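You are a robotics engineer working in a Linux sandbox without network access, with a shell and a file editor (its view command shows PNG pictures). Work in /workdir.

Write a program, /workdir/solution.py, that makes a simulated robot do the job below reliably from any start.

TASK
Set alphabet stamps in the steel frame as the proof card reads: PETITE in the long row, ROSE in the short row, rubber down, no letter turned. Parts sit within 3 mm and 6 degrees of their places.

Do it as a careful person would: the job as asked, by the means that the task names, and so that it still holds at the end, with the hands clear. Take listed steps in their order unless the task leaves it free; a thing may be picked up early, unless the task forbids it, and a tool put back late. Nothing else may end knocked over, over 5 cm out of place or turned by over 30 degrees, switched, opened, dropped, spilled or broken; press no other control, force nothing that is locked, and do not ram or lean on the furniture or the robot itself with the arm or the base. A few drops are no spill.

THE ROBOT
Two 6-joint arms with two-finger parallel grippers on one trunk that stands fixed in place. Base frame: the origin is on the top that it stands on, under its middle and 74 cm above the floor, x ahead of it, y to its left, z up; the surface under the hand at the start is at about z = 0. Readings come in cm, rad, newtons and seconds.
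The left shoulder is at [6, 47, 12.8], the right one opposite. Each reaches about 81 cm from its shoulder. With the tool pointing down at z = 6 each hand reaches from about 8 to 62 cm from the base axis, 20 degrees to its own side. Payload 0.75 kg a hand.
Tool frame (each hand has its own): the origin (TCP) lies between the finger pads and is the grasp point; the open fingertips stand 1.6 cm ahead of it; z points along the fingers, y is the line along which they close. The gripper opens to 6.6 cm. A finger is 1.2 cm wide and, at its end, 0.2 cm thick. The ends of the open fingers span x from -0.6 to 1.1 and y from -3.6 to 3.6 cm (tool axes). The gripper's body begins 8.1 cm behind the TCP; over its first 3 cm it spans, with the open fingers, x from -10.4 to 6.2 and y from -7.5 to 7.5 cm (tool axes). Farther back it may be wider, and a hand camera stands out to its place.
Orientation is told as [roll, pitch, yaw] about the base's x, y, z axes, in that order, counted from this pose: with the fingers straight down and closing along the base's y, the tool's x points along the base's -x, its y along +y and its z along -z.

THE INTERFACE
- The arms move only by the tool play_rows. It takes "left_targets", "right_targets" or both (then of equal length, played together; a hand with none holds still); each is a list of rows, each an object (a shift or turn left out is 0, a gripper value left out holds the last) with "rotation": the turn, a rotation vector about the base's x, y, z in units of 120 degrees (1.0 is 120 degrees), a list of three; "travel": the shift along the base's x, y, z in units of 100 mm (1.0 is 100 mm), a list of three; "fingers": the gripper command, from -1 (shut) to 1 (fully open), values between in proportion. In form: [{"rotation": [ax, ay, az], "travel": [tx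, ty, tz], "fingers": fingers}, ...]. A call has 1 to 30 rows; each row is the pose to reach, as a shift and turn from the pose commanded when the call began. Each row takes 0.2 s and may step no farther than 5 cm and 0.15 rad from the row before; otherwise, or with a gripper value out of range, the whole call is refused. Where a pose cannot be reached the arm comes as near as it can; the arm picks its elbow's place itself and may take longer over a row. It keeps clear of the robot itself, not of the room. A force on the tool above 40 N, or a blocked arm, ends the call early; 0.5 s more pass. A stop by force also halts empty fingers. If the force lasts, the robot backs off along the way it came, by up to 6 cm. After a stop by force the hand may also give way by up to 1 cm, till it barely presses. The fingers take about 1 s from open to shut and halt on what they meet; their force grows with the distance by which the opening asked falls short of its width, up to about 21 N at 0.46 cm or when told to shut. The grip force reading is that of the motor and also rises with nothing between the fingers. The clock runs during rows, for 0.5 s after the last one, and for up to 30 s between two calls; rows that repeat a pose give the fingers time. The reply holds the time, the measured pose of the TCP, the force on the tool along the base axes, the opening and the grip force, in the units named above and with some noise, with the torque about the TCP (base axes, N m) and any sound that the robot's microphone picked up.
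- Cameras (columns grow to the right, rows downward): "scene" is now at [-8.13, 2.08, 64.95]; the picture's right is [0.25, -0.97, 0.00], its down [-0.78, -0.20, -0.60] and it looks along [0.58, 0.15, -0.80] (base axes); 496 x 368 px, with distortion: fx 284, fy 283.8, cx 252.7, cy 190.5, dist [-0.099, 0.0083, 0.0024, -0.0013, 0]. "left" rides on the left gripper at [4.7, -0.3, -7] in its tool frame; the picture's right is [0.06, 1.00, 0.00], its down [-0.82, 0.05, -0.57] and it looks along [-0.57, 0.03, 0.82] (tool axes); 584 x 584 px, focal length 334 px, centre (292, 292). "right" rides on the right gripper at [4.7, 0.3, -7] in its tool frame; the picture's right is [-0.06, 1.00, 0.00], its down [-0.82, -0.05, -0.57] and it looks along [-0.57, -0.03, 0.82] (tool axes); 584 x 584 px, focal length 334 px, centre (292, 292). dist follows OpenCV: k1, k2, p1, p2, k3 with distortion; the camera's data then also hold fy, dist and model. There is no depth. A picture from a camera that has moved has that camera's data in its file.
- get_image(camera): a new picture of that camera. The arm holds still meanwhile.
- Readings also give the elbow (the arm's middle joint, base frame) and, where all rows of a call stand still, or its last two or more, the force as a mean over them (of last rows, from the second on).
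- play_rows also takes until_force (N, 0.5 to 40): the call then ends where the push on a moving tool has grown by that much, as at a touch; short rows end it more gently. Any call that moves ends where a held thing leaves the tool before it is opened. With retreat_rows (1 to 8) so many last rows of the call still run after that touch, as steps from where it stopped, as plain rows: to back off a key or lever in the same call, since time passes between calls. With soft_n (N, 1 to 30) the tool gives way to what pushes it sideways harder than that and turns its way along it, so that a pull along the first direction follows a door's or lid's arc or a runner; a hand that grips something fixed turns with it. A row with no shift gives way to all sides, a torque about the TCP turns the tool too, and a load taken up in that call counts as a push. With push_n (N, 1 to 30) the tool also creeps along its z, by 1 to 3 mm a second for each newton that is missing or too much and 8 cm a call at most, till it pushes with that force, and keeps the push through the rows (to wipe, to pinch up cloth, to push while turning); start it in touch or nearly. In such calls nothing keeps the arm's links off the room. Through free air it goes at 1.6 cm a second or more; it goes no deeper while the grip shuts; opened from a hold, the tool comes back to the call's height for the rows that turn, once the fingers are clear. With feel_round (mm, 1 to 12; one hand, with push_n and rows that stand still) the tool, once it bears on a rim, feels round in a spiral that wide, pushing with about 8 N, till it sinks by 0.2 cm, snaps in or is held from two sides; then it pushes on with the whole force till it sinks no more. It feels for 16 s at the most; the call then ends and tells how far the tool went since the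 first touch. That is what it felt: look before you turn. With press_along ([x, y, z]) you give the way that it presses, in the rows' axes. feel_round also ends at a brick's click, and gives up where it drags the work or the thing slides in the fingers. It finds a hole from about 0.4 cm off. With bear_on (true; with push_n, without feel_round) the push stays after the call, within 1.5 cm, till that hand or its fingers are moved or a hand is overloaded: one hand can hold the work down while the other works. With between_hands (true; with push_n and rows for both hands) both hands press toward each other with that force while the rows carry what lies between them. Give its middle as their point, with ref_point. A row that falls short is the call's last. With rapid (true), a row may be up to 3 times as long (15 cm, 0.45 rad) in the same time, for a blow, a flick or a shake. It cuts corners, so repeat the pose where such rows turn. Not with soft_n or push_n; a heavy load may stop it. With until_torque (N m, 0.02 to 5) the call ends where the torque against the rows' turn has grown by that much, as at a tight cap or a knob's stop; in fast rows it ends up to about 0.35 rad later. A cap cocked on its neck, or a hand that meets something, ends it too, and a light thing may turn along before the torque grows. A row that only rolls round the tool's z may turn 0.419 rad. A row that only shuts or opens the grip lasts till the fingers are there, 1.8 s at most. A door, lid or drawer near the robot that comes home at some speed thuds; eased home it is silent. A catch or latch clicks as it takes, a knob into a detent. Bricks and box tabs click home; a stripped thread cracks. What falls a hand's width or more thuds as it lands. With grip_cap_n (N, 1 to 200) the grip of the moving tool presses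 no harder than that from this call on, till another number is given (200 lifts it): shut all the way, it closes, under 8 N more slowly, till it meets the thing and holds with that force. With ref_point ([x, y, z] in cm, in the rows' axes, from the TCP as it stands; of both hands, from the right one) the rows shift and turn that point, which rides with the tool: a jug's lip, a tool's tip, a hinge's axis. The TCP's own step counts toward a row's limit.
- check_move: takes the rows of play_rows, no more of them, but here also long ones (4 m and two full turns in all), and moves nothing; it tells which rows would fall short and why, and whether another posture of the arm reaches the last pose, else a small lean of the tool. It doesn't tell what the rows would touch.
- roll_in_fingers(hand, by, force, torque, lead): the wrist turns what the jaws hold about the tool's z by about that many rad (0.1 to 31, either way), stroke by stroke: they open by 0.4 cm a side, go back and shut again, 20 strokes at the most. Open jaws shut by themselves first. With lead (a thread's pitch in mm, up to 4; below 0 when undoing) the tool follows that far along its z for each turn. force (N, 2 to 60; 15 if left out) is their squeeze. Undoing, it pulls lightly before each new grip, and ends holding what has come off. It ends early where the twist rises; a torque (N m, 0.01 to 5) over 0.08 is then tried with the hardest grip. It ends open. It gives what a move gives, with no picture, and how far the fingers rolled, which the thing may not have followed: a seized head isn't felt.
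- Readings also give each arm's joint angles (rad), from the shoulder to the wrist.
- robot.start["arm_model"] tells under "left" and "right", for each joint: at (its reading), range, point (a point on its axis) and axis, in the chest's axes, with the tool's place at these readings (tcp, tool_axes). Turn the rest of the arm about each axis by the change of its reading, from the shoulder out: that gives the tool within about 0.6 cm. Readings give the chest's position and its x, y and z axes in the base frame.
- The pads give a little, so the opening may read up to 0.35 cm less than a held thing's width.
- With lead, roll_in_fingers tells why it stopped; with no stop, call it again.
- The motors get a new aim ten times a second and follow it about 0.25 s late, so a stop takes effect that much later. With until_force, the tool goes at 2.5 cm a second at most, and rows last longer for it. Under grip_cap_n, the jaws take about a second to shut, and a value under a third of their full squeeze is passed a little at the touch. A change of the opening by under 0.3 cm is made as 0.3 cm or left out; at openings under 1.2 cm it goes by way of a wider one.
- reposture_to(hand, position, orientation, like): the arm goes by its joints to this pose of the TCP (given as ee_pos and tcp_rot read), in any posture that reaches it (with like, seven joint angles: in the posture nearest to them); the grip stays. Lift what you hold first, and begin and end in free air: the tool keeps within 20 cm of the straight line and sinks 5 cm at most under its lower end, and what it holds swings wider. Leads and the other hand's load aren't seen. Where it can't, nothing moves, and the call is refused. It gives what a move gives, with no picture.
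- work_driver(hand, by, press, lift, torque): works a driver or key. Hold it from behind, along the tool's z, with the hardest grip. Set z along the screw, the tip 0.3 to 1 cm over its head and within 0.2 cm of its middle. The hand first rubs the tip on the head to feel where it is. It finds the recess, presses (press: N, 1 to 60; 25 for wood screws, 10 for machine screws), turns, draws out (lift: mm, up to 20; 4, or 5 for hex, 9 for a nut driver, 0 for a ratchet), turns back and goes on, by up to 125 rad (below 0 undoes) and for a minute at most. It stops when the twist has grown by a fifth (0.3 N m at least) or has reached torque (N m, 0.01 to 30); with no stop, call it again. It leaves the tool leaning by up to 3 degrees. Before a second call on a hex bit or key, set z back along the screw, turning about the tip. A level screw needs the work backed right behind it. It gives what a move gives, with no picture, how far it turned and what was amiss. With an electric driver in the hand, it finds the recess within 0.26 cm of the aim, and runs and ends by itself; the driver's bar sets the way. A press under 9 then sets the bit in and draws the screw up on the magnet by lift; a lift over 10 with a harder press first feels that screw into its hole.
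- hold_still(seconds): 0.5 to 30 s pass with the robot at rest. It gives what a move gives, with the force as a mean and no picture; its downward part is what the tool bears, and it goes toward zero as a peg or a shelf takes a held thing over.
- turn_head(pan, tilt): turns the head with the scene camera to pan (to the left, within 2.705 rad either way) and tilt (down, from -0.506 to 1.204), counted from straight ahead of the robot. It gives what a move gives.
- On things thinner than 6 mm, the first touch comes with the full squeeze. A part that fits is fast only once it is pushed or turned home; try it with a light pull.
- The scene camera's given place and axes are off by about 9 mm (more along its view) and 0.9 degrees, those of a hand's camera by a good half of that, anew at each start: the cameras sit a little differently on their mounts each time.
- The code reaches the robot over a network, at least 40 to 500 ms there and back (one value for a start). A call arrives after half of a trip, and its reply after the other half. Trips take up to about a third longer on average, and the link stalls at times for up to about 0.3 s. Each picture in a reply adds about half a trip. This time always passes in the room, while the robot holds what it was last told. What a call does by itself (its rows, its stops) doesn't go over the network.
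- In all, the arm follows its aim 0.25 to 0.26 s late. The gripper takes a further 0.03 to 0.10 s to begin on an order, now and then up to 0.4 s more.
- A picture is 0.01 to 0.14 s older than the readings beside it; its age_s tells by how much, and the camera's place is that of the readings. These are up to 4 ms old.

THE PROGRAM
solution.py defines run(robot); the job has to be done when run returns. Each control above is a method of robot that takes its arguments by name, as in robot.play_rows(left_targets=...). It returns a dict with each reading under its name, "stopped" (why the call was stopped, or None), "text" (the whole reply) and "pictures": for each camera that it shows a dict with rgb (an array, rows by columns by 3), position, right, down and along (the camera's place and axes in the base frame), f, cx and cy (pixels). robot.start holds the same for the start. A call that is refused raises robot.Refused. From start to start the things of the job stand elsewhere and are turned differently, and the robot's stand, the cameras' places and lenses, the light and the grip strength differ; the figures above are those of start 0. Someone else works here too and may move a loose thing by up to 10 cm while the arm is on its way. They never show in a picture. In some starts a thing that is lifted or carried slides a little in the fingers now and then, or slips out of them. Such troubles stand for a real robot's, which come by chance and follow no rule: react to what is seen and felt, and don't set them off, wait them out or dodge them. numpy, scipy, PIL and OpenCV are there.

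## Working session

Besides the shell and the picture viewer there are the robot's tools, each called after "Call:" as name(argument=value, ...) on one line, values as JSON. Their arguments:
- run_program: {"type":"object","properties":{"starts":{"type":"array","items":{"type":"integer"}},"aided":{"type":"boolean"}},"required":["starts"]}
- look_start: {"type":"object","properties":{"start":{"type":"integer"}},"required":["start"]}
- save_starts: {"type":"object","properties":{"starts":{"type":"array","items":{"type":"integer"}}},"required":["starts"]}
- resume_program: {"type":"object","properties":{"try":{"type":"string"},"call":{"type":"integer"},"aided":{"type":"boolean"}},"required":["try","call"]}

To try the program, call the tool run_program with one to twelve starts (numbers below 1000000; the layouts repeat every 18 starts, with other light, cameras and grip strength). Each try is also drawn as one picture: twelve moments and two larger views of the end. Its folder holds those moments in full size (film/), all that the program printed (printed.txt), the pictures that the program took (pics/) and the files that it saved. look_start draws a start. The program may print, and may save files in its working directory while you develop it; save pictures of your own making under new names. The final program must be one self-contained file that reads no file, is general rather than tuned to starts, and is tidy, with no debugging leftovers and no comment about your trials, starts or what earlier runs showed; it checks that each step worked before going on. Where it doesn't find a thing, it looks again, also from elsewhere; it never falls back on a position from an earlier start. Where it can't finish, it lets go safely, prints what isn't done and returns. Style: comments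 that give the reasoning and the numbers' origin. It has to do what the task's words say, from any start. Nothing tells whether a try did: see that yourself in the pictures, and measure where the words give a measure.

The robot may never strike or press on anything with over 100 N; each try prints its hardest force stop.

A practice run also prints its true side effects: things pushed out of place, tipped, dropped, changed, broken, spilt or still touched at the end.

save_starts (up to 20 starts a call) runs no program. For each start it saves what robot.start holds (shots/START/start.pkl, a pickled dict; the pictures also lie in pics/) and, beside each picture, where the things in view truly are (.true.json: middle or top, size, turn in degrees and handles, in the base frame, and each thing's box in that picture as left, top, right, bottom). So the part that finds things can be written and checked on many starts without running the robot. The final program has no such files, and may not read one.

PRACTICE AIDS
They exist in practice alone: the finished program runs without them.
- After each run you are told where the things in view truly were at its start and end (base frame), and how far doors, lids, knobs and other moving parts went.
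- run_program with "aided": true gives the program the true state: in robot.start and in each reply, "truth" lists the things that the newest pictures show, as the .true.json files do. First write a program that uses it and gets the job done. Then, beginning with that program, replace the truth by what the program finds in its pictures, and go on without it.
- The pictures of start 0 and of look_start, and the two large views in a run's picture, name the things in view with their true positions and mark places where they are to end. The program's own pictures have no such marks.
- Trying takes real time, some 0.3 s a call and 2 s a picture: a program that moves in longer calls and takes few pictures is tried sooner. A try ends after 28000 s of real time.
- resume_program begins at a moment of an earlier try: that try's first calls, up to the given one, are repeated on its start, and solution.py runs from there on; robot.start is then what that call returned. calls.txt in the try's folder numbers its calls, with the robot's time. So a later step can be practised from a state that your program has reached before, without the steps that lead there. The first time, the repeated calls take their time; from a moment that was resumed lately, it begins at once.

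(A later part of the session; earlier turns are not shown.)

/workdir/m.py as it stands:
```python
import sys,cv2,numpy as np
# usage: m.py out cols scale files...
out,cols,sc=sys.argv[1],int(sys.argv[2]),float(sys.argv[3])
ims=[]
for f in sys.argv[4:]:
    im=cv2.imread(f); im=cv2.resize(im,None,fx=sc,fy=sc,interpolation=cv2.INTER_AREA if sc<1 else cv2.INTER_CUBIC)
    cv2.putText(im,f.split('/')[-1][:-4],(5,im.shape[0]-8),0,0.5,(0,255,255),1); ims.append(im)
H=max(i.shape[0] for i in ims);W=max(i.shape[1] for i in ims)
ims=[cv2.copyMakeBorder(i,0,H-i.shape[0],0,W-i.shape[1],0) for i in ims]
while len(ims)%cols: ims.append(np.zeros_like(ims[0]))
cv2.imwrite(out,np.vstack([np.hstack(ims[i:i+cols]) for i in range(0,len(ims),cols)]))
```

View /workdir/v/a.png

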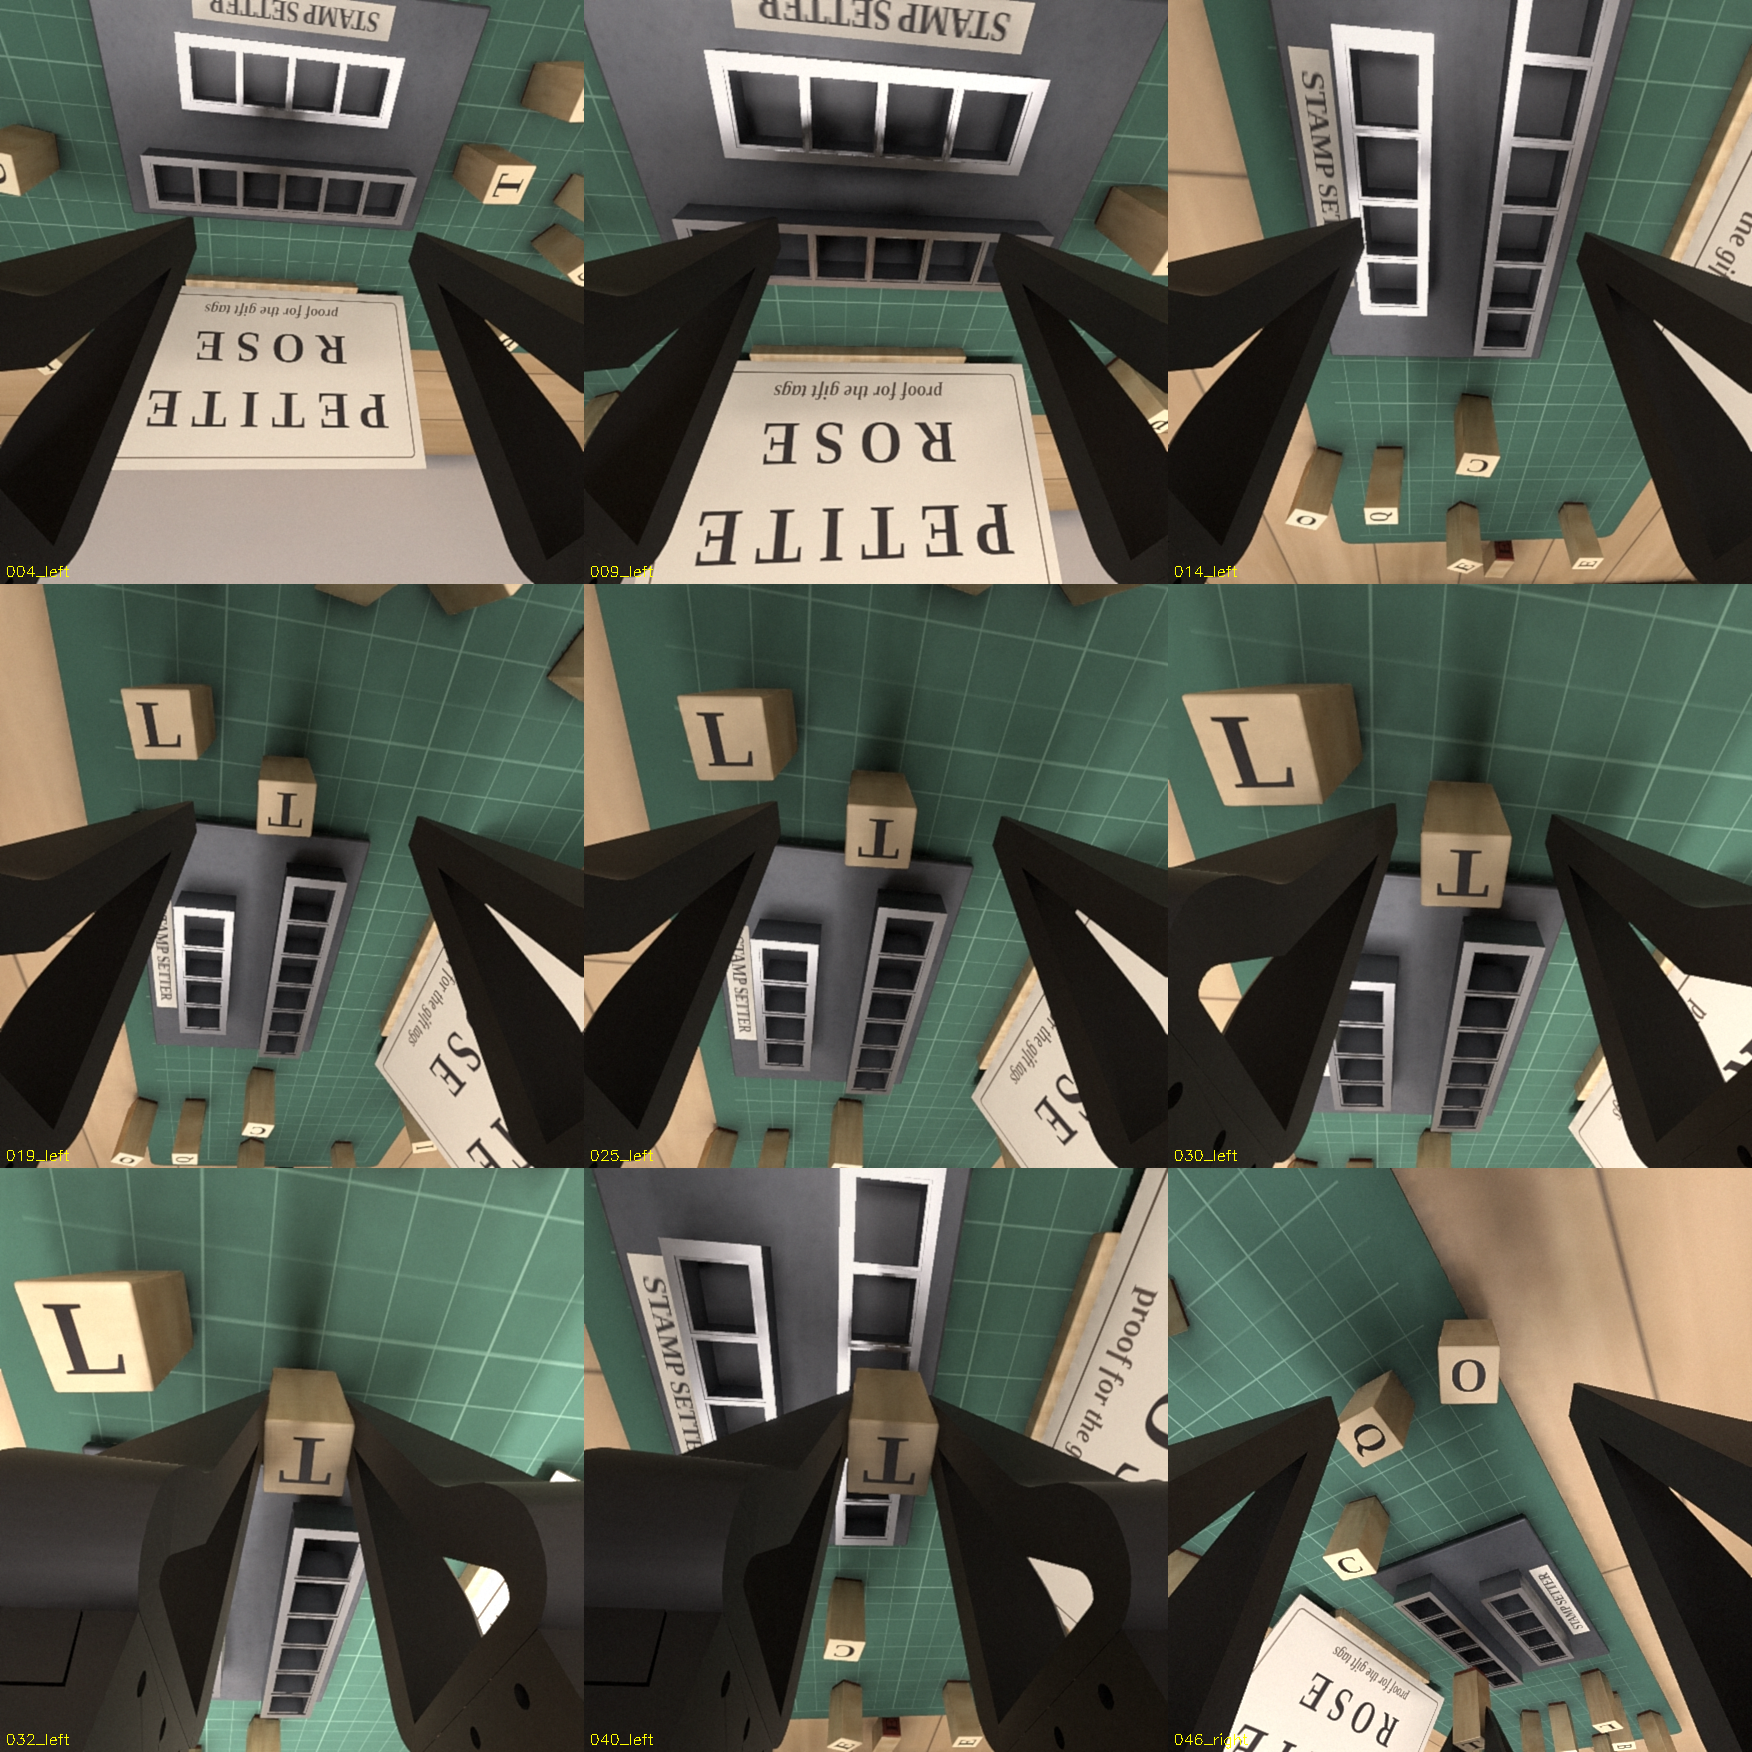

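```bash
cd /workdir; python3 -c "
import cv2,numpy as np
P='runs/003_start0/pics/'
def z(f,x,y,w,h,s): return cv2.resize(cv2.imread(P+f)[y:y+h,x:x+w],None,fx=s,fy=s,interpolation=cv2.INTER_CUBIC)
a=z('014_left.png',290,0,175,250,4); b=z('040_left.png',60,50,175,250,4); c=z('040_left.png',225,400,175,184,4)
c=cv2.copyMakeBorder(c,0,1000-c.shape[0],0,0,0)
cv2.imwrite('v/a.png',np.hstack([a,b,c]))"
```

```text
(no output)
```

View /workdir/v/a.png

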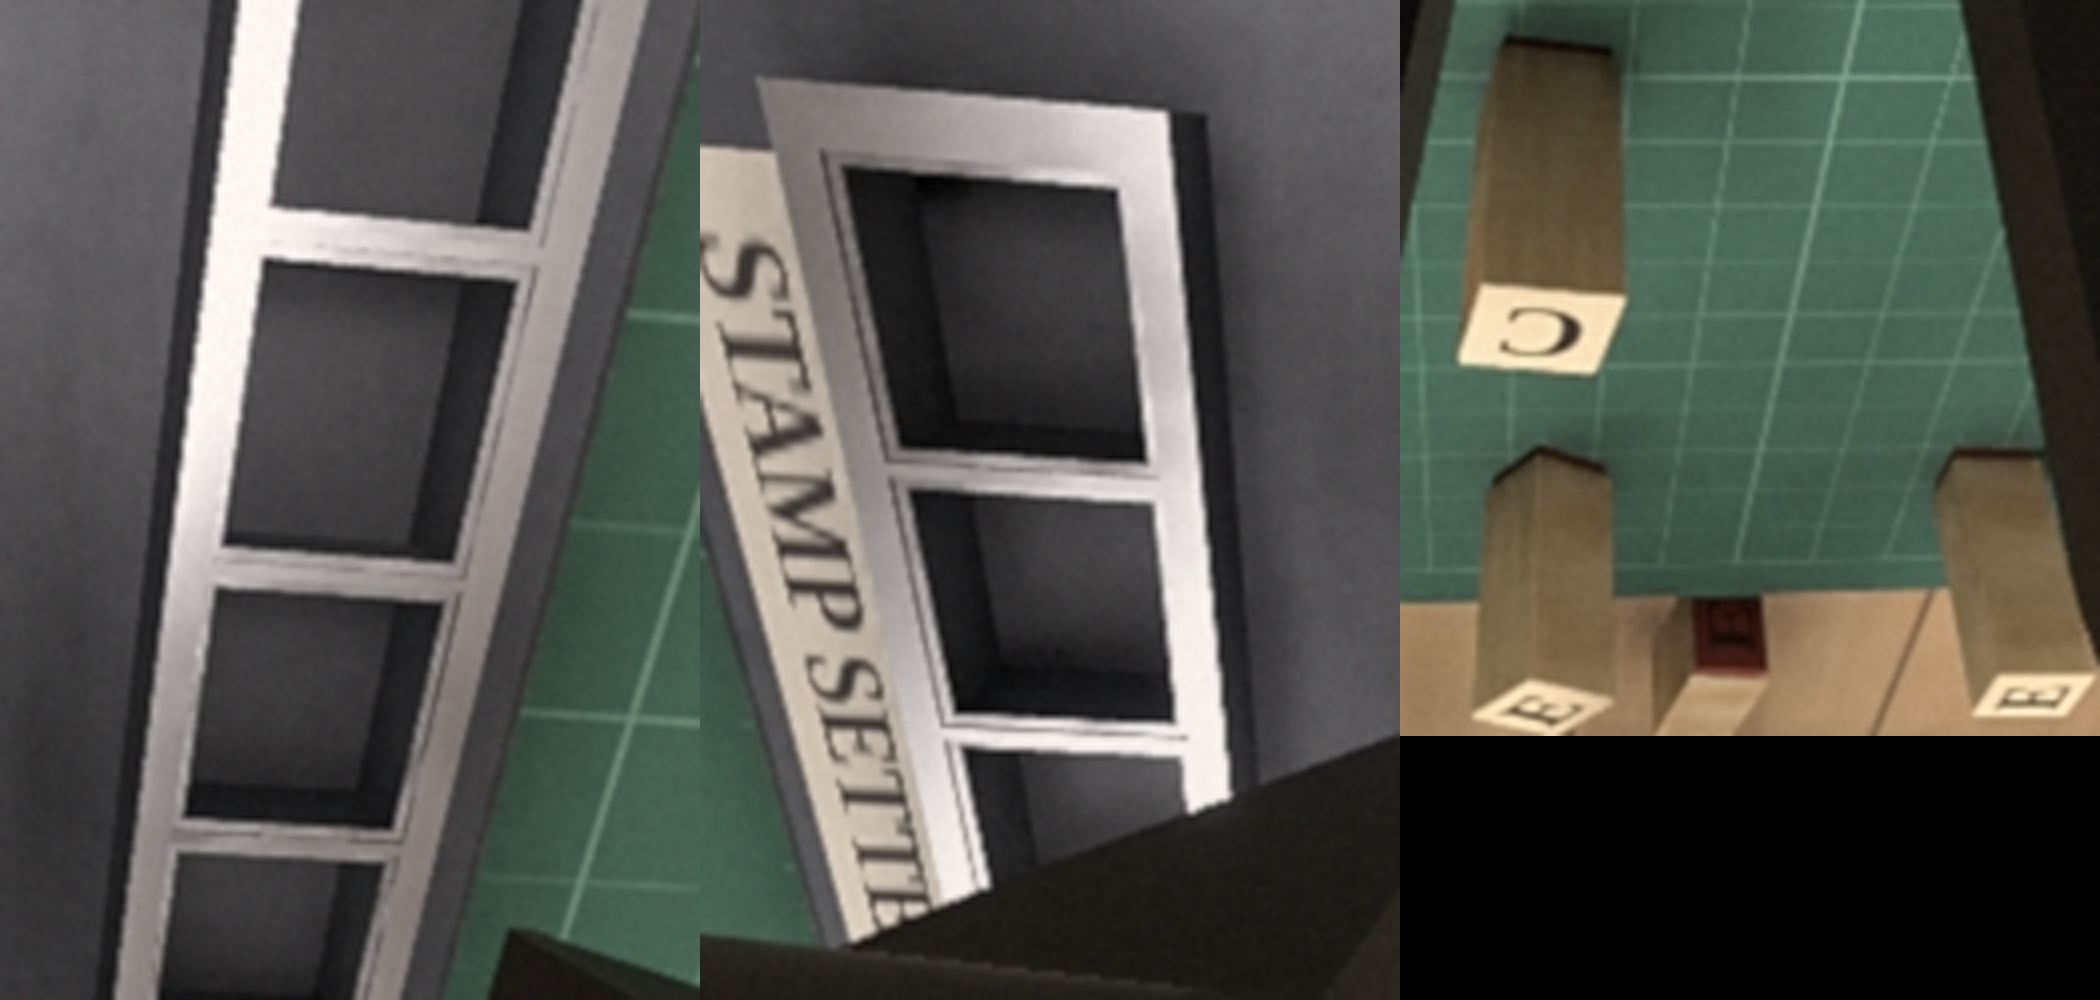

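```bash
cd /workdir; df -h . | tail -1; cat > collect.py <<'E'
import numpy as np, pickle, time, os
from scipy.spatial.transform import Rotation as Rot
R0=np.diag([-1.,1,-1])
SH={'left':np.array([6,47.]),'right':np.array([6,-47.])}
def wrap(a): return (a+np.pi)%(2*np.pi)-np.pi
def run(robot):
    st={'r':robot.start}; log=[]; cmd={}; truth={}
    rng=np.random.default_rng(int(abs(robot.start['pictures']['scene']['f'])*10))
    def strip(r): return {k:v for k,v in r.items() if k not in('pictures','text')}
    def note(r):
        for t in r.get('truth',[]):
            if 'size' in t: truth[(t['name'],round(t['centre'][0]),round(t['centre'][1]))]=t
    note(robot.start)
    def az(h,p): return np.arctan2(p[1]-SH[h][1],p[0]-SH[h][0])
    def Rof(h,p,rel,tilt): return Rot.from_rotvec([tilt[0],tilt[1],0]).as_matrix()@Rot.from_euler('z',az(h,p)+rel).as_matrix()@R0
    def go(h,p,yaw,tilt=(0,0),f=None,hold=2,tag=''):
        p=np.array(p,float); tilt=np.array(tilt,float); rel=np.clip(wrap(yaw-az(h,p)),-2.9,2.9)
        p0,rel0,t0=cmd[h]
        n=int(max(np.linalg.norm(p-p0)/3.5,(abs(rel-rel0)+2*abs(az(h,p)-az(h,p0))+np.linalg.norm(tilt-t0))/0.14))+1
        path=[(p0+(p-p0)*s,rel0+(rel-rel0)*s,t0+(tilt-t0)*s) for s in np.minimum(1,np.arange(1,n+1+hold)/n)]
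        for i in range(0,len(path),30):
            a=cmd[h]; Ra=Rof(h,*a)
            rows=[dict(travel=list((b[0]-a[0])/10),rotation=list(Rot.from_matrix(Rof(h,*b)@Ra.T).as_rotvec()/np.radians(120))) for b in path[i:i+30]]
            if f is not None:
                for r in rows: r['fingers']=f
            st['r']=robot.play_rows(**{h+'_targets':rows}); cmd[h]=path[i:i+30][-1]
            if st['r']['stopped']: print('STOP',st['r']['stopped'])
        log.append(dict(k='go',h=h,p=p,R=Rof(h,*cmd[h]),r=strip(st['r']),tag=tag))
    def pic(c,tag=''):
        r=robot.get_image(camera=c); note(r)
        log.append(dict(k='pic',h=c,cam={k:v for k,v in r['pictures'][c].items() if k!='rgb'},r=strip(st['r']),tag=tag))
    for h,s in(('left',1),('right',-1)):
        p=np.array([33,45.*s,24]); st['r']=robot.reposture_to(hand=h,position=list(p),orientation=[0,0,0]); cmd[h]=(p,-az(h,p),np.zeros(2))
    fr=[t for t in truth.values() if 'frame' in t['name']][0]; fc=np.array(fr['centre'])
    st['r']=robot.turn_head(pan=0.15,tilt=1.0); pic('scene')
    for h,s in(('left',1),('right',-1)):
        go(h,[30,28*s,20],-1.0*s,hold=4); pic(h,'fing')
        for f in(0.5,0,-0.35,-0.7,-1,1):
            st['r']=robot.play_rows(**{h+'_targets':[dict(fingers=f)]*3}); pic(h,'fing')
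        todo=[t for t in truth.values() if 'letter' in t['name'] and 16<np.linalg.norm(np.array(t['centre'][:2])-SH[h])<53]
        todo.sort(key=lambda t:az(h,t['centre']))
        for t in todo:
            c=np.array(t['centre']); yaw=az(h,c)+rng.uniform(-2.5,2.5)
            go(h,[c[0],c[1],17],yaw,hold=3); pic(h,'high')
            if not(c[0]>38 and abs(c[1]-fc[1])<20):
                go(h,[c[0],c[1],rng.uniform(9.5,11)],yaw,hold=3); pic(h,'low'); go(h,[c[0],c[1],17],yaw,hold=0)
        if np.linalg.norm(fc[:2]-SH[h])<52:
            for k in range(10):
                p=fc+[rng.uniform(-5,3),rng.uniform(-2,8)*s,0]; p[2]=17 if k==0 else rng.uniform(9.5,15)
                go(h,p,az(h,p)+rng.uniform(-2.8,2.8),tilt=rng.uniform(-.15,.15,2),hold=3); pic(h,'frame')
            p0=fc+[0,3*s,0]; p0[2]=9.5
            for k in range(20):
                go(h,p0+rng.normal(0,0.25,3),-1.57*s,hold=2); pic(h,'small')
            go(h,p0+[0,0,10],-1.57*s)
        go(h,[33,45*s,24],0)
    pickle.dump(dict(log=log,truth=list(truth.values()),start=strip(robot.start)),open('log.pkl','wb'))
E
cp collect.py solution.py
```

```text
/dev/vda        252G  1.5G   80G   2% /
```

Call:
run_program(starts=[0,3,13,16,12], aided=true)

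```text
start 0: the program ran to its end; ended at 259 s after 169 calls; force stops 0; side effects: none; picture: runs/004_start0/film.png
truly, at the start (base frame, cm): steel stamp frame middle [29.4, 22.0, 1.8], turned -90.0 degrees; letter p stamp middle [42.9, 41.3, 2.9], turned -107.0 degrees; letter e stamp middle [43.1, -8.0, 2.9], turned 86.0 degrees; letter t stamp middle [30.3, 55.0, 2.9], turned -168.0 degrees; letter i stamp middle [47.4, 4.4, 2.9], turned -68.0 degrees; letter t stamp middle [30.6, 34.6, 2.9], turned -176.0 degrees; letter e stamp middle [32.4, -7.8, 2.9], turned 56.0 degrees; letter r stamp middle [23.2, 50.3, 2.9], turned -65.0 degrees; letter o stamp middle [21.0, 0.7, 2.9], turned 151.0 degrees; letter s stamp middle [36.0, 43.5, 2.9], turned -122.0 degrees; letter e stamp middle [37.1, -17.8, 1.1], turned 84.0 degrees; letter c stamp middle [32.0, 7.0, 2.9], turned 170.0 degrees; green craft board middle [35.0, 22.0, 0.3], turned -90.0 degrees; proof card middle [45.1, 22.0, 6.8], turned -90.0 degrees; letter q stamp middle [26.0, 1.0, 2.9], turned 89.0 degrees; letter l stamp middle [26.0, 37.0, 2.9], turned 7.0 degrees
truly, at the end (base frame, cm): steel stamp frame middle [29.4, 22.0, 1.8], turned -90.0 degrees; letter p stamp middle [42.9, 41.3, 2.9], turned -107.0 degrees; letter e stamp middle [43.1, -8.0, 2.9], turned 86.0 degrees; letter t stamp middle [30.3, 55.0, 2.9], turned -168.0 degrees; letter i stamp middle [47.4, 4.4, 2.9], turned -68.0 degrees; letter t stamp middle [30.6, 34.6, 2.9], turned -176.0 degrees; letter e stamp middle [32.4, -7.8, 2.9], turned 56.0 degrees; letter r stamp middle [23.2, 50.3, 2.9], turned -65.0 degrees; letter o stamp middle [21.0, 0.7, 2.9], turned 151.0 degrees; letter s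 stamp middle [36.0, 43.5, 2.9], turned -122.0 degrees; letter e stamp middle [37.1, -17.8, 1.1], turned 84.0 degrees; letter f stamp middle [32.0, 43.0, 2.9], turned 84.0 degrees; letter b stamp middle [26.0, 43.0, 2.9], turned 81.0 degrees; keepsake box middle [34.5, -40.0, 2.4], turned -90.0 degrees; letter l stamp middle [26.0, 37.0, 2.9], turned 7.0 degrees; green craft board middle [35.0, 22.0, 0.3], turned -90.0 degrees

start 3: the program ran to its end; ended at 262 s after 164 calls; force stops 0; side effects: none; picture: runs/004_start3/film.png
truly, at the start (base frame, cm): steel stamp frame middle [29.4, 12.0, 1.8], turned -90.0 degrees; letter p stamp middle [35.9, 31.0, 2.9], turned -62.0 degrees; letter e stamp middle [17.9, 21.8, 1.1], turned -64.0 degrees; letter t stamp middle [42.9, 42.2, 2.9], turned -114.0 degrees; letter i stamp middle [43.5, -5.1, 2.9], turned -108.0 degrees; letter t stamp middle [46.8, 36.9, 2.9], turned -162.0 degrees; letter e stamp middle [42.2, -10.8, 2.9], turned -47.0 degrees; letter r stamp middle [23.4, 43.6, 2.9], turned -100.0 degrees; letter o stamp middle [16.7, -15.9, 1.1], turned 74.0 degrees; letter s stamp middle [43.5, 27.5, 2.9], turned 84.0 degrees; letter e stamp middle [31.4, -15.4, 2.9], turned 114.0 degrees; letter q stamp middle [26.0, -9.0, 2.9], turned 89.0 degrees; letter c stamp middle [32.0, -3.0, 2.9], turned 170.0 degrees; green craft board middle [35.0, 12.0, 0.3], turned -90.0 degrees; proof card middle [45.1, 12.0, 6.8], turned -90.0 degrees; letter l stamp middle [26.0, 27.0, 2.9], turned 7.0 degrees
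truly, at the end (base frame, cm): steel stamp frame middle [29.4, 12.0, 1.8], turned -90.0 degrees; letter p stamp middle [35.9, 31.0, 2.9], turned -62.0 degrees; letter e stamp middle [17.9, 21.8, 1.1], turned -64.0 degrees; letter t stamp middle [42.9, 42.2, 2.9], turned -114.0 degrees; letter i stamp middle [43.5, -5.1, 2.9], turned -108.0 degrees; letter t stamp middle [46.8, 36.9, 2.9], turned -162.0 degrees; letter e stamp middle [42.2, -10.8, 2.9], turned -47.0 degrees; letter r stamp middle [23.4, 43.6, 2.9], turned -100.0 degrees; letter o stamp middle [16.7, -15.9, 1.1], turned 74.0 degrees; letter s stamp middle [43.5, 27.5, 2.9], turned 84.0 degrees; letter e stamp middle [31.4, -15.4, 2.9], turned 114.0 degrees; keepsake box middle [34.5, -50.0, 2.4], turned -90.0 degrees; letter f stamp middle [32.0, 33.0, 2.9], turned 84.0 degrees; letter b stamp middle [26.0, 33.0, 2.9], turned 81.0 degrees; letter l stamp middle [26.0, 27.0, 2.9], turned 7.0 degrees; keepsake lid middle [59.0, -50.0, 1.9], turned -90.0 degrees

start 13: the program ran to its end; ended at 225 s after 167 calls; force stops 0; side effects: none; picture: runs/004_start13/film.png
truly, at the start (base frame, cm): steel stamp frame middle [28.5, 4.3, 1.8], turned -4.0 degrees; letter p stamp middle [46.3, 27.2, 2.9], turned -1.0 degrees; letter e stamp middle [46.6, -24.9, 2.9], turned 80.0 degrees; letter t stamp middle [44.7, 32.2, 2.9], turned 57.0 degrees; letter i stamp middle [43.6, -9.1, 2.9], turned -116.0 degrees; letter t stamp middle [31.2, 41.5, 2.9], turned 7.0 degrees; letter e stamp middle [30.9, -12.2, 2.9], turned -90.0 degrees; letter r stamp middle [14.1, 31.0, 2.3], turned 27.0 degrees; letter o stamp middle [24.7, -26.1, 2.9], turned 8.0 degrees; letter s stamp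 middle [42.7, 25.1, 2.9], turned 78.0 degrees; letter e stamp middle [38.1, -15.0, 2.9], turned 99.0 degrees; napkin middle [54.9, 68.5, 2.5], its own corners [[57.9, 77.7, 0.2], [52.7, 71.9, 1.0], [56.8, 56.8, 0.0], [61.9, 59.4, 4.8]], 18% lying open; letter q stamp middle [26.0, -14.0, 2.9], turned 89.0 degrees; letter c stamp middle [32.0, -8.0, 2.9], turned 170.0 degrees; letter f stamp middle [32.0, 28.0, 2.9], turned 84.0 degrees; letter b stamp middle [26.0, 28.0, 2.9], turned 81.0 degrees
truly, at the end (base frame, cm): steel stamp frame middle [28.5, 4.3, 1.8], turned -4.0 degrees; letter p stamp middle [46.3, 27.2, 2.9], turned -1.0 degrees; letter e stamp middle [46.6, -24.9, 2.9], turned 80.0 degrees; letter t stamp middle [44.7, 32.2, 2.9], turned 57.0 degrees; letter i stamp middle [43.6, -9.1, 2.9], turned -116.0 degrees; letter t stamp middle [31.2, 41.5, 2.9], turned 7.0 degrees; letter e stamp middle [30.9, -12.2, 2.9], turned -90.0 degrees; letter r stamp middle [14.1, 31.0, 2.3], turned 27.0 degrees; letter o stamp middle [24.7, -26.1, 2.9], turned 8.0 degrees; letter s stamp middle [42.7, 25.1, 2.9], turned 78.0 degrees; letter e stamp middle [38.1, -15.0, 2.9], turned 99.0 degrees; keepsake box middle [34.5, -55.0, 2.4], turned -90.0 degrees; letter f stamp middle [32.0, 28.0, 2.9], turned 84.0 degrees; letter b stamp middle [26.0, 28.0, 2.9], turned 81.0 degrees; letter l stamp middle [26.0, 22.0, 2.9], turned 7.0 degrees; keepsake lid middle [59.0, -55.0, 1.9], turned -90.0 degrees

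start 16: the program ran to its end; ended at 254 s after 166 calls; force stops 0; side effects: none; picture: runs/004_start16/film.png
truly, at the start (base frame, cm): steel stamp frame middle [29.4, 7.0, 1.8], turned -90.0 degrees; letter p stamp middle [40.4, 24.2, 2.9], turned 107.0 degrees; letter e stamp middle [33.9, 19.9, 2.9], turned 126.0 degrees; letter t stamp middle [42.8, 32.5, 2.9], turned -123.0 degrees; letter i stamp middle [36.8, -11.2, 2.9], turned 35.0 degrees; letter t stamp middle [16.6, 23.2, 1.1], turned 93.0 degrees; letter e stamp middle [34.0, -25.8, 2.9], turned 40.0 degrees; letter r stamp middle [16.9, 37.1, 2.3], turned 59.0 degrees; letter o stamp middle [22.6, -21.6, 2.9], turned 36.0 degrees; letter s stamp middle [38.0, 28.0, 2.9], turned -90.0 degrees; letter e stamp middle [44.4, -22.3, 2.9], turned -69.0 degrees; letter q stamp middle [26.0, -14.0, 2.9], turned 89.0 degrees; letter c stamp middle [32.0, -8.0, 2.9], turned 170.0 degrees; green craft board middle [35.0, 7.0, 0.3], turned -90.0 degrees; letter l stamp middle [26.0, 22.0, 2.9], turned 7.0 degrees; proof card middle [45.1, 7.0, 6.8], turned -90.0 degrees
truly, at the end (base frame, cm): steel stamp frame middle [29.4, 7.0, 1.8], turned -90.0 degrees; letter p stamp middle [40.4, 24.2, 2.9], turned 107.0 degrees; letter e stamp middle [33.9, 19.9, 2.9], turned 126.0 degrees; letter t stamp middle [42.8, 32.5, 2.9], turned -123.0 degrees; letter i stamp middle [36.8, -11.2, 2.9], turned 35.0 degrees; letter t stamp middle [16.6, 23.2, 1.1], turned 93.0 degrees; letter e stamp middle [34.0, -25.8, 2.9], turned 40.0 degrees; letter r stamp middle [16.9, 37.1, 2.3], turned 59.0 degrees; letter o stamp middle [22.6, -21.6, 2.9], turned 36.0 degrees; letter s stamp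 middle [38.0, 28.0, 2.9], turned -90.0 degrees; letter e stamp middle [44.4, -22.3, 2.9], turned -69.0 degrees; keepsake box middle [34.5, -55.0, 2.4], turned -90.0 degrees; letter f stamp middle [32.0, 28.0, 2.9], turned 84.0 degrees; letter b stamp middle [26.0, 28.0, 2.9], turned 81.0 degrees; letter l stamp middle [26.0, 22.0, 2.9], turned 7.0 degrees; keepsake lid middle [59.0, -55.0, 1.9], turned -90.0 degrees

start 12: the program ran to its end; ended at 241 s after 168 calls; force stops 0; side effects: none; picture: runs/004_start12/film.png
truly, at the start (base frame, cm): steel stamp frame middle [29.4, 17.0, 1.8], turned -90.0 degrees; letter p stamp middle [38.0, 32.0, 2.9], turned 90.0 degrees; letter e stamp middle [42.9, -16.5, 2.9], turned -79.0 degrees; letter t stamp middle [36.2, 47.5, 2.9], turned 24.0 degrees; letter i stamp middle [35.9, -3.7, 2.9], turned 96.0 degrees; letter t stamp middle [41.2, 46.3, 2.9], turned 107.0 degrees; letter e stamp middle [37.2, -16.7, 2.9], turned -8.0 degrees; letter r stamp middle [17.6, 39.2, 1.1], turned -76.0 degrees; letter o stamp middle [21.2, -6.0, 2.9], turned 109.0 degrees; letter s stamp middle [44.3, 38.7, 2.9], turned -30.0 degrees; letter e stamp middle [43.8, -12.1, 2.9], turned 13.0 degrees; letter c stamp middle [32.0, 2.0, 2.9], turned 170.0 degrees; green craft board middle [35.0, 17.0, 0.3], turned -90.0 degrees; proof card middle [45.1, 17.0, 6.8], turned -90.0 degrees; letter q stamp middle [26.0, -4.0, 2.9], turned 89.0 degrees; letter l stamp middle [26.0, 32.0, 2.9], turned 7.0 degrees
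truly, at the end (base frame, cm): steel stamp frame middle [29.4, 17.0, 1.8], turned -90.0 degrees; letter p stamp middle [38.0, 32.0, 2.9], turned 90.0 degrees; letter e stamp middle [42.9, -16.5, 2.9], turned -79.0 degrees; letter t stamp middle [36.2, 47.5, 2.9], turned 24.0 degrees; letter i stamp middle [35.9, -3.7, 2.9], turned 96.0 degrees; letter t stamp middle [41.2, 46.3, 2.9], turned 107.0 degrees; letter e stamp middle [37.2, -16.7, 2.9], turned -8.0 degrees; letter r stamp middle [17.6, 39.2, 1.1], turned -76.0 degrees; letter o stamp middle [21.2, -6.0, 2.9], turned 109.0 degrees; letter s stamp middle [44.3, 38.7, 2.9], turned -30.0 degrees; letter e stamp middle [43.8, -12.1, 2.9], turned 13.0 degrees; letter f stamp middle [32.0, 38.0, 2.9], turned 84.0 degrees; keepsake box middle [34.5, -45.0, 2.4], turned -90.0 degrees; letter b stamp middle [26.0, 38.0, 2.9], turned 81.0 degrees; letter l stamp middle [26.0, 32.0, 2.9], turned 7.0 degrees; keepsake lid middle [59.0, -45.0, 1.9], turned -90.0 degrees
```

```bash
cd /workdir; cat > data.py <<'E'
import pickle,glob,numpy as np,cv2,json
from scipy.spatial.transform import Rotation as Rot
R0=np.diag([-1.,1,-1])
def load(run):
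    d=pickle.load(open(f'runs/{run}/log.pkl','rb'))
    files=sorted([f for f in glob.glob(f'runs/{run}/pics/*.png') if '/000_' not in f],key=lambda f:int(f.split('/')[-1].split('_')[0]))
    pics=[e for e in d['log'] if e['k']=='pic']
    assert len(files)==len(pics),(len(files),len(pics))
    for e,f in zip(pics,files): e['file']=f
    d['pics']=pics
    return d
def T(R,p):
    M=np.eye(4);M[:3,:3]=R;M[:3,3]=p;return M
def camT(c):
    R=np.stack([c['right'],c['down'],c['along']],1); u,_,v=np.linalg.svd(R); return T(u@v,c['position'])
def toolT(r,h): return T(Rot.from_euler('xyz',r[h+'_tcp_rot']).as_matrix()@R0,r[h+'_ee_pos'])
def thingT(t): return T(Rot.from_euler('z',t['yaw'],degrees=True).as_matrix(),t['centre'])
RUNS=['004_start0','004_start3','004_start13','004_start16','004_start12']
E
python3 -c "
from data import *
np.set_printoptions(precision=3,suppress=True,linewidth=150)
d=load(RUNS[0])
for e in d['log']:
    if e['k']=='go' and e['h']=='left':
        M=toolT(e['r'],'left'); print(e['p'],M[:3,3]-e['p'],np.degrees(Rot.from_matrix(M[:3,:3]@e['R'].T).as_rotvec()),e['r']['left_force'])
for e in d['pics'][1:12]:
    M=np.linalg.inv(toolT(e['r'],e['h']))@camT(e['cam']); print(e['file'],e['r']['left_finger_gap'],M[:3,3],Rot.from_matrix(M[:3,:3]).as_rotvec())
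" | awk 'NR%2==0 || NR>58'
```

```text
[21.   0.7 17. ] [ 0.1   0.34 -0.84] [ 1.169  0.413 -0.44 ] [-1.8, 8.0, -1.9]
[21.   0.7 17. ] [ 0.07  0.33 -2.06] [2.472 0.92  0.053] [0.1, 0.0, -2.7]
[26.     1.    10.582] [-0.32  -0.02  -0.552] [ 0.551  0.411 -0.437] [0.1, -0.4, 2.0]
[32.  7. 17.] [-0.2  -0.09 -1.64] [ 1.72   1.18  -0.037] [5.2, -7.2, 0.9]
[32.  7. 17.] [-0.25  0.06 -1.99] [ 1.992  1.27  -0.039] [-0.1, 0.3, -3.0]
[30.6   34.6   10.136] [-0.25  -0.06  -0.126] [0.217 0.187 0.237] [0.8, -0.5, 2.2]
[26. 37. 17.] [-0.05 -0.02 -0.4 ] [ 0.187  0.613 -0.615] [3.2, -2.6, 1.2]
[26. 37. 17.] [-0.34  0.19 -0.9 ] [ 0.651  1.276 -0.046] [-0.2, -0.2, -2.4]
[26.    43.    10.547] [-0.15  -0.13   0.063] [ 0.137  0.086 -0.058] [0.2, 0.5, 2.3]
[42.9 41.3 17. ] [-0.48 -0.25 -0.73] [ 0.181  1.284 -0.922] [-5.4, 0.4, -1.8]
[32.    43.    10.157] [-0.06  -0.01   0.153] [0.161 0.293 0.556] [-0.4, 0.9, 2.4]
[36.  43.5 17. ] [-0.44 -0.07 -0.59] [0.041 1.094 0.139] [-4.5, -0.7, -1.6]
[36.  43.5 17. ] [-0.38 -0.03 -1.12] [0.139 1.774 0.138] [0.9, -0.6, -2.0]
[23.2   50.3    9.624] [-0.17  -0.16  -0.104] [ 0.104  0.137 -0.423] [0.2, -0.2, 2.2]
[30.3 55.  17. ] [-0.39 -0.43 -0.49] [-0.356  1.104 -0.803] [-3.6, -2.2, -2.3]
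[30.3 55.  17. ] [-0.32 -0.19 -0.85] [-0.573  1.739 -0.293] [0.1, -1.1, -2.1]
[31.274 21.92  10.213] [-0.314  0.34  -0.523] [ 0.72   0.919 -0.327] [-3.4, 3.1, -1.3]
[29.942 22.941 14.802] [-0.082  0.379 -0.942] [1.373 1.188 0.74 ] [0.5, -0.1, -1.9]
[27.421 22.387 12.002] [ 0.059  0.203 -0.772] [ 0.794  0.937 -0.065] [4.1, -3.2, 0.0]
[25.577 25.828 12.34 ] [ 0.013  0.172 -0.6  ] [0.877 0.816 0.039] [3.6, -1.8, 0.3]
[29.787 29.448 11.375] [-0.157 -0.048 -0.555] [0.571 0.827 0.335] [3.5, -2.8, 0.4]
[29.053 24.783  9.317] [-0.083  0.417 -0.337] [0.63  0.516 0.06 ] [-1.2, 2.3, 1.9]
[29.453 24.979  8.474] [-0.243 -0.039 -0.124] [ 0.286  0.229 -0.057] [-0.2, -1.5, 1.8]
[29.106 25.21   9.41 ] [-0.166  0.14  -0.77 ] [ 0.859  0.917 -0.05 ] [3.3, -3.2, -2.0]
[29.552 24.995  9.95 ] [-0.532  0.295 -0.87 ] [ 1.088  1.203 -0.046] [-1.6, 0.1, -2.2]
[29.472 25.025  9.963] [-0.272  0.275 -0.793] [0.915 1.032 0.066] [0.4, -1.2, -1.3]
[29.592 24.603  9.028] [-0.112  0.427 -0.388] [0.515 0.574 0.06 ] [-0.7, 2.9, 0.4]
[29.167 25.086  9.451] [-0.097  0.054 -0.791] [0.916 0.918 0.065] [5.2, -4.0, -1.4]
[28.975 25.864  9.639] [-0.155 -0.044 -0.669] [0.801 0.918 0.064] [2.2, -3.5, 0.0]
[29.253 25.071  9.59 ] [-0.273  0.529 -0.58 ] [0.687 0.688 0.061] [-2.1, 3.4, 0.0]
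[29.465 24.772  9.538] [-0.165  0.568 -0.588] [0.686 0.689 0.176] [-2.4, 3.8, -1.7]
[29.04  25.14   9.546] [ 0.01   0.27  -0.756] [0.916 0.918 0.065] [3.9, -2.9, -0.9]
[29.297 24.724  9.537] [-0.297  0.536 -0.667] [0.801 0.918 0.064] [-2.5, 2.6, -0.5]
[29.4 25.  19.5] [-0.21  0.15 -1.13] [1.315 1.378 0.188] [0.4, -0.5, -3.8]
[33. 45. 24.] [-0.19 -0.07 -0.72] [-0.104  1.49  -0.801] [-1.9, -0.9, -2.3]
runs/004_start0/pics/007_left.png 6.6 [ 4.828 -0.253 -6.998] [-0.489 -0.461  1.461]
runs/004_start0/pics/010_left.png 4.99 [ 4.824 -0.233 -7.003] [-0.489 -0.462  1.461]
runs/004_start0/pics/012_left.png 3.29 [ 4.776 -0.231 -6.991] [-0.49  -0.463  1.46 ]
runs/004_start0/pics/014_left.png 2.11 [ 4.789 -0.24  -7.009] [-0.49  -0.461  1.46 ]
runs/004_start0/pics/017_left.png 0.99 [ 4.804 -0.226 -7.003] [-0.489 -0.462  1.461]
runs/004_start0/pics/019_left.png 0.0 [ 4.814 -0.228 -6.998] [-0.489 -0.461  1.46 ]
runs/004_start0/pics/021_left.png 6.6 [ 4.815 -0.25  -7.029] [-0.49  -0.462  1.46 ]
runs/004_start0/pics/024_left.png 6.6 [ 4.76  -0.201 -6.988] [-0.489 -0.461  1.459]
runs/004_start0/pics/026_left.png 6.6 [ 4.785 -0.2   -6.98 ] [-0.489 -0.46   1.459]
runs/004_start0/pics/030_left.png 6.6 [ 4.691 -0.187 -6.992] [-0.49  -0.462  1.46 ]
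runs/004_start0/pics/032_left.png 6.6 [ 4.694 -0.225 -6.973] [-0.492 -0.461  1.46 ]
```

```bash
cd /workdir; python3 -c "
from data import *
import subprocess
fs=[]
for r in RUNS[1:]:
    d=load(r); p=[e['file'] for e in d['pics'] if e['tag']=='frame']; fs+=p[:3]
    p=[e['file'] for e in d['pics'] if e['tag'] in('low',)]; fs+=p[:1]+p[-1:]
subprocess.run(['python3','m.py','v/a.png','5','0.6']+fs)
"
```

```text
(no output)
```

View /workdir/v/a.png

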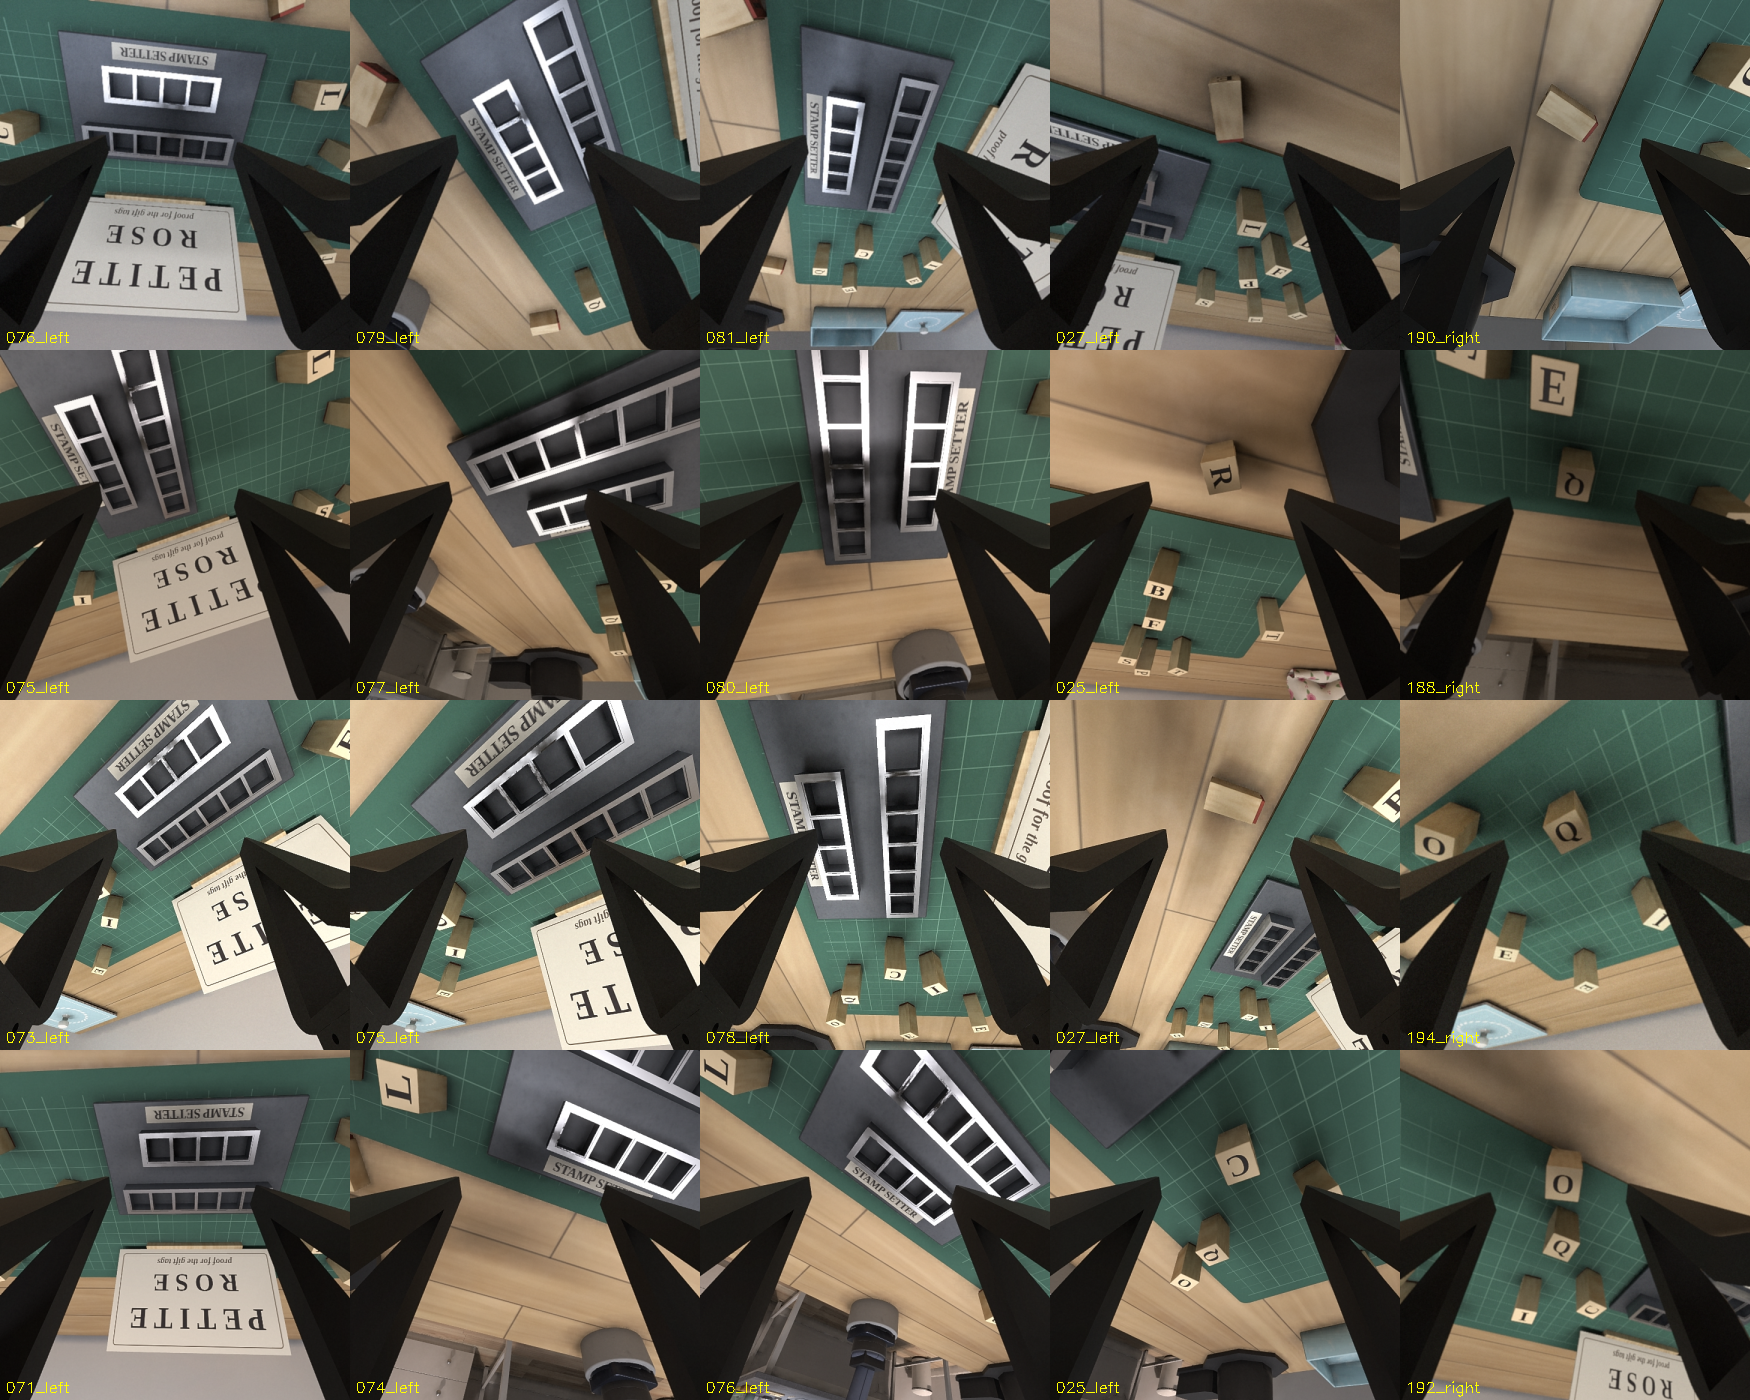

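```bash
cd /workdir; cat > t1.py <<'E'
from data import *
d=load('004_start12'); e=[e for e in d['pics'] if e['tag']=='frame'][0]
im=cv2.imread(e['file'])
cv2.imwrite('v/a.png',cv2.resize(im[60:300,140:530],None,fx=4,fy=4,interpolation=cv2.INTER_CUBIC))
E
python3 t1.py
```

```text
(no output)
```

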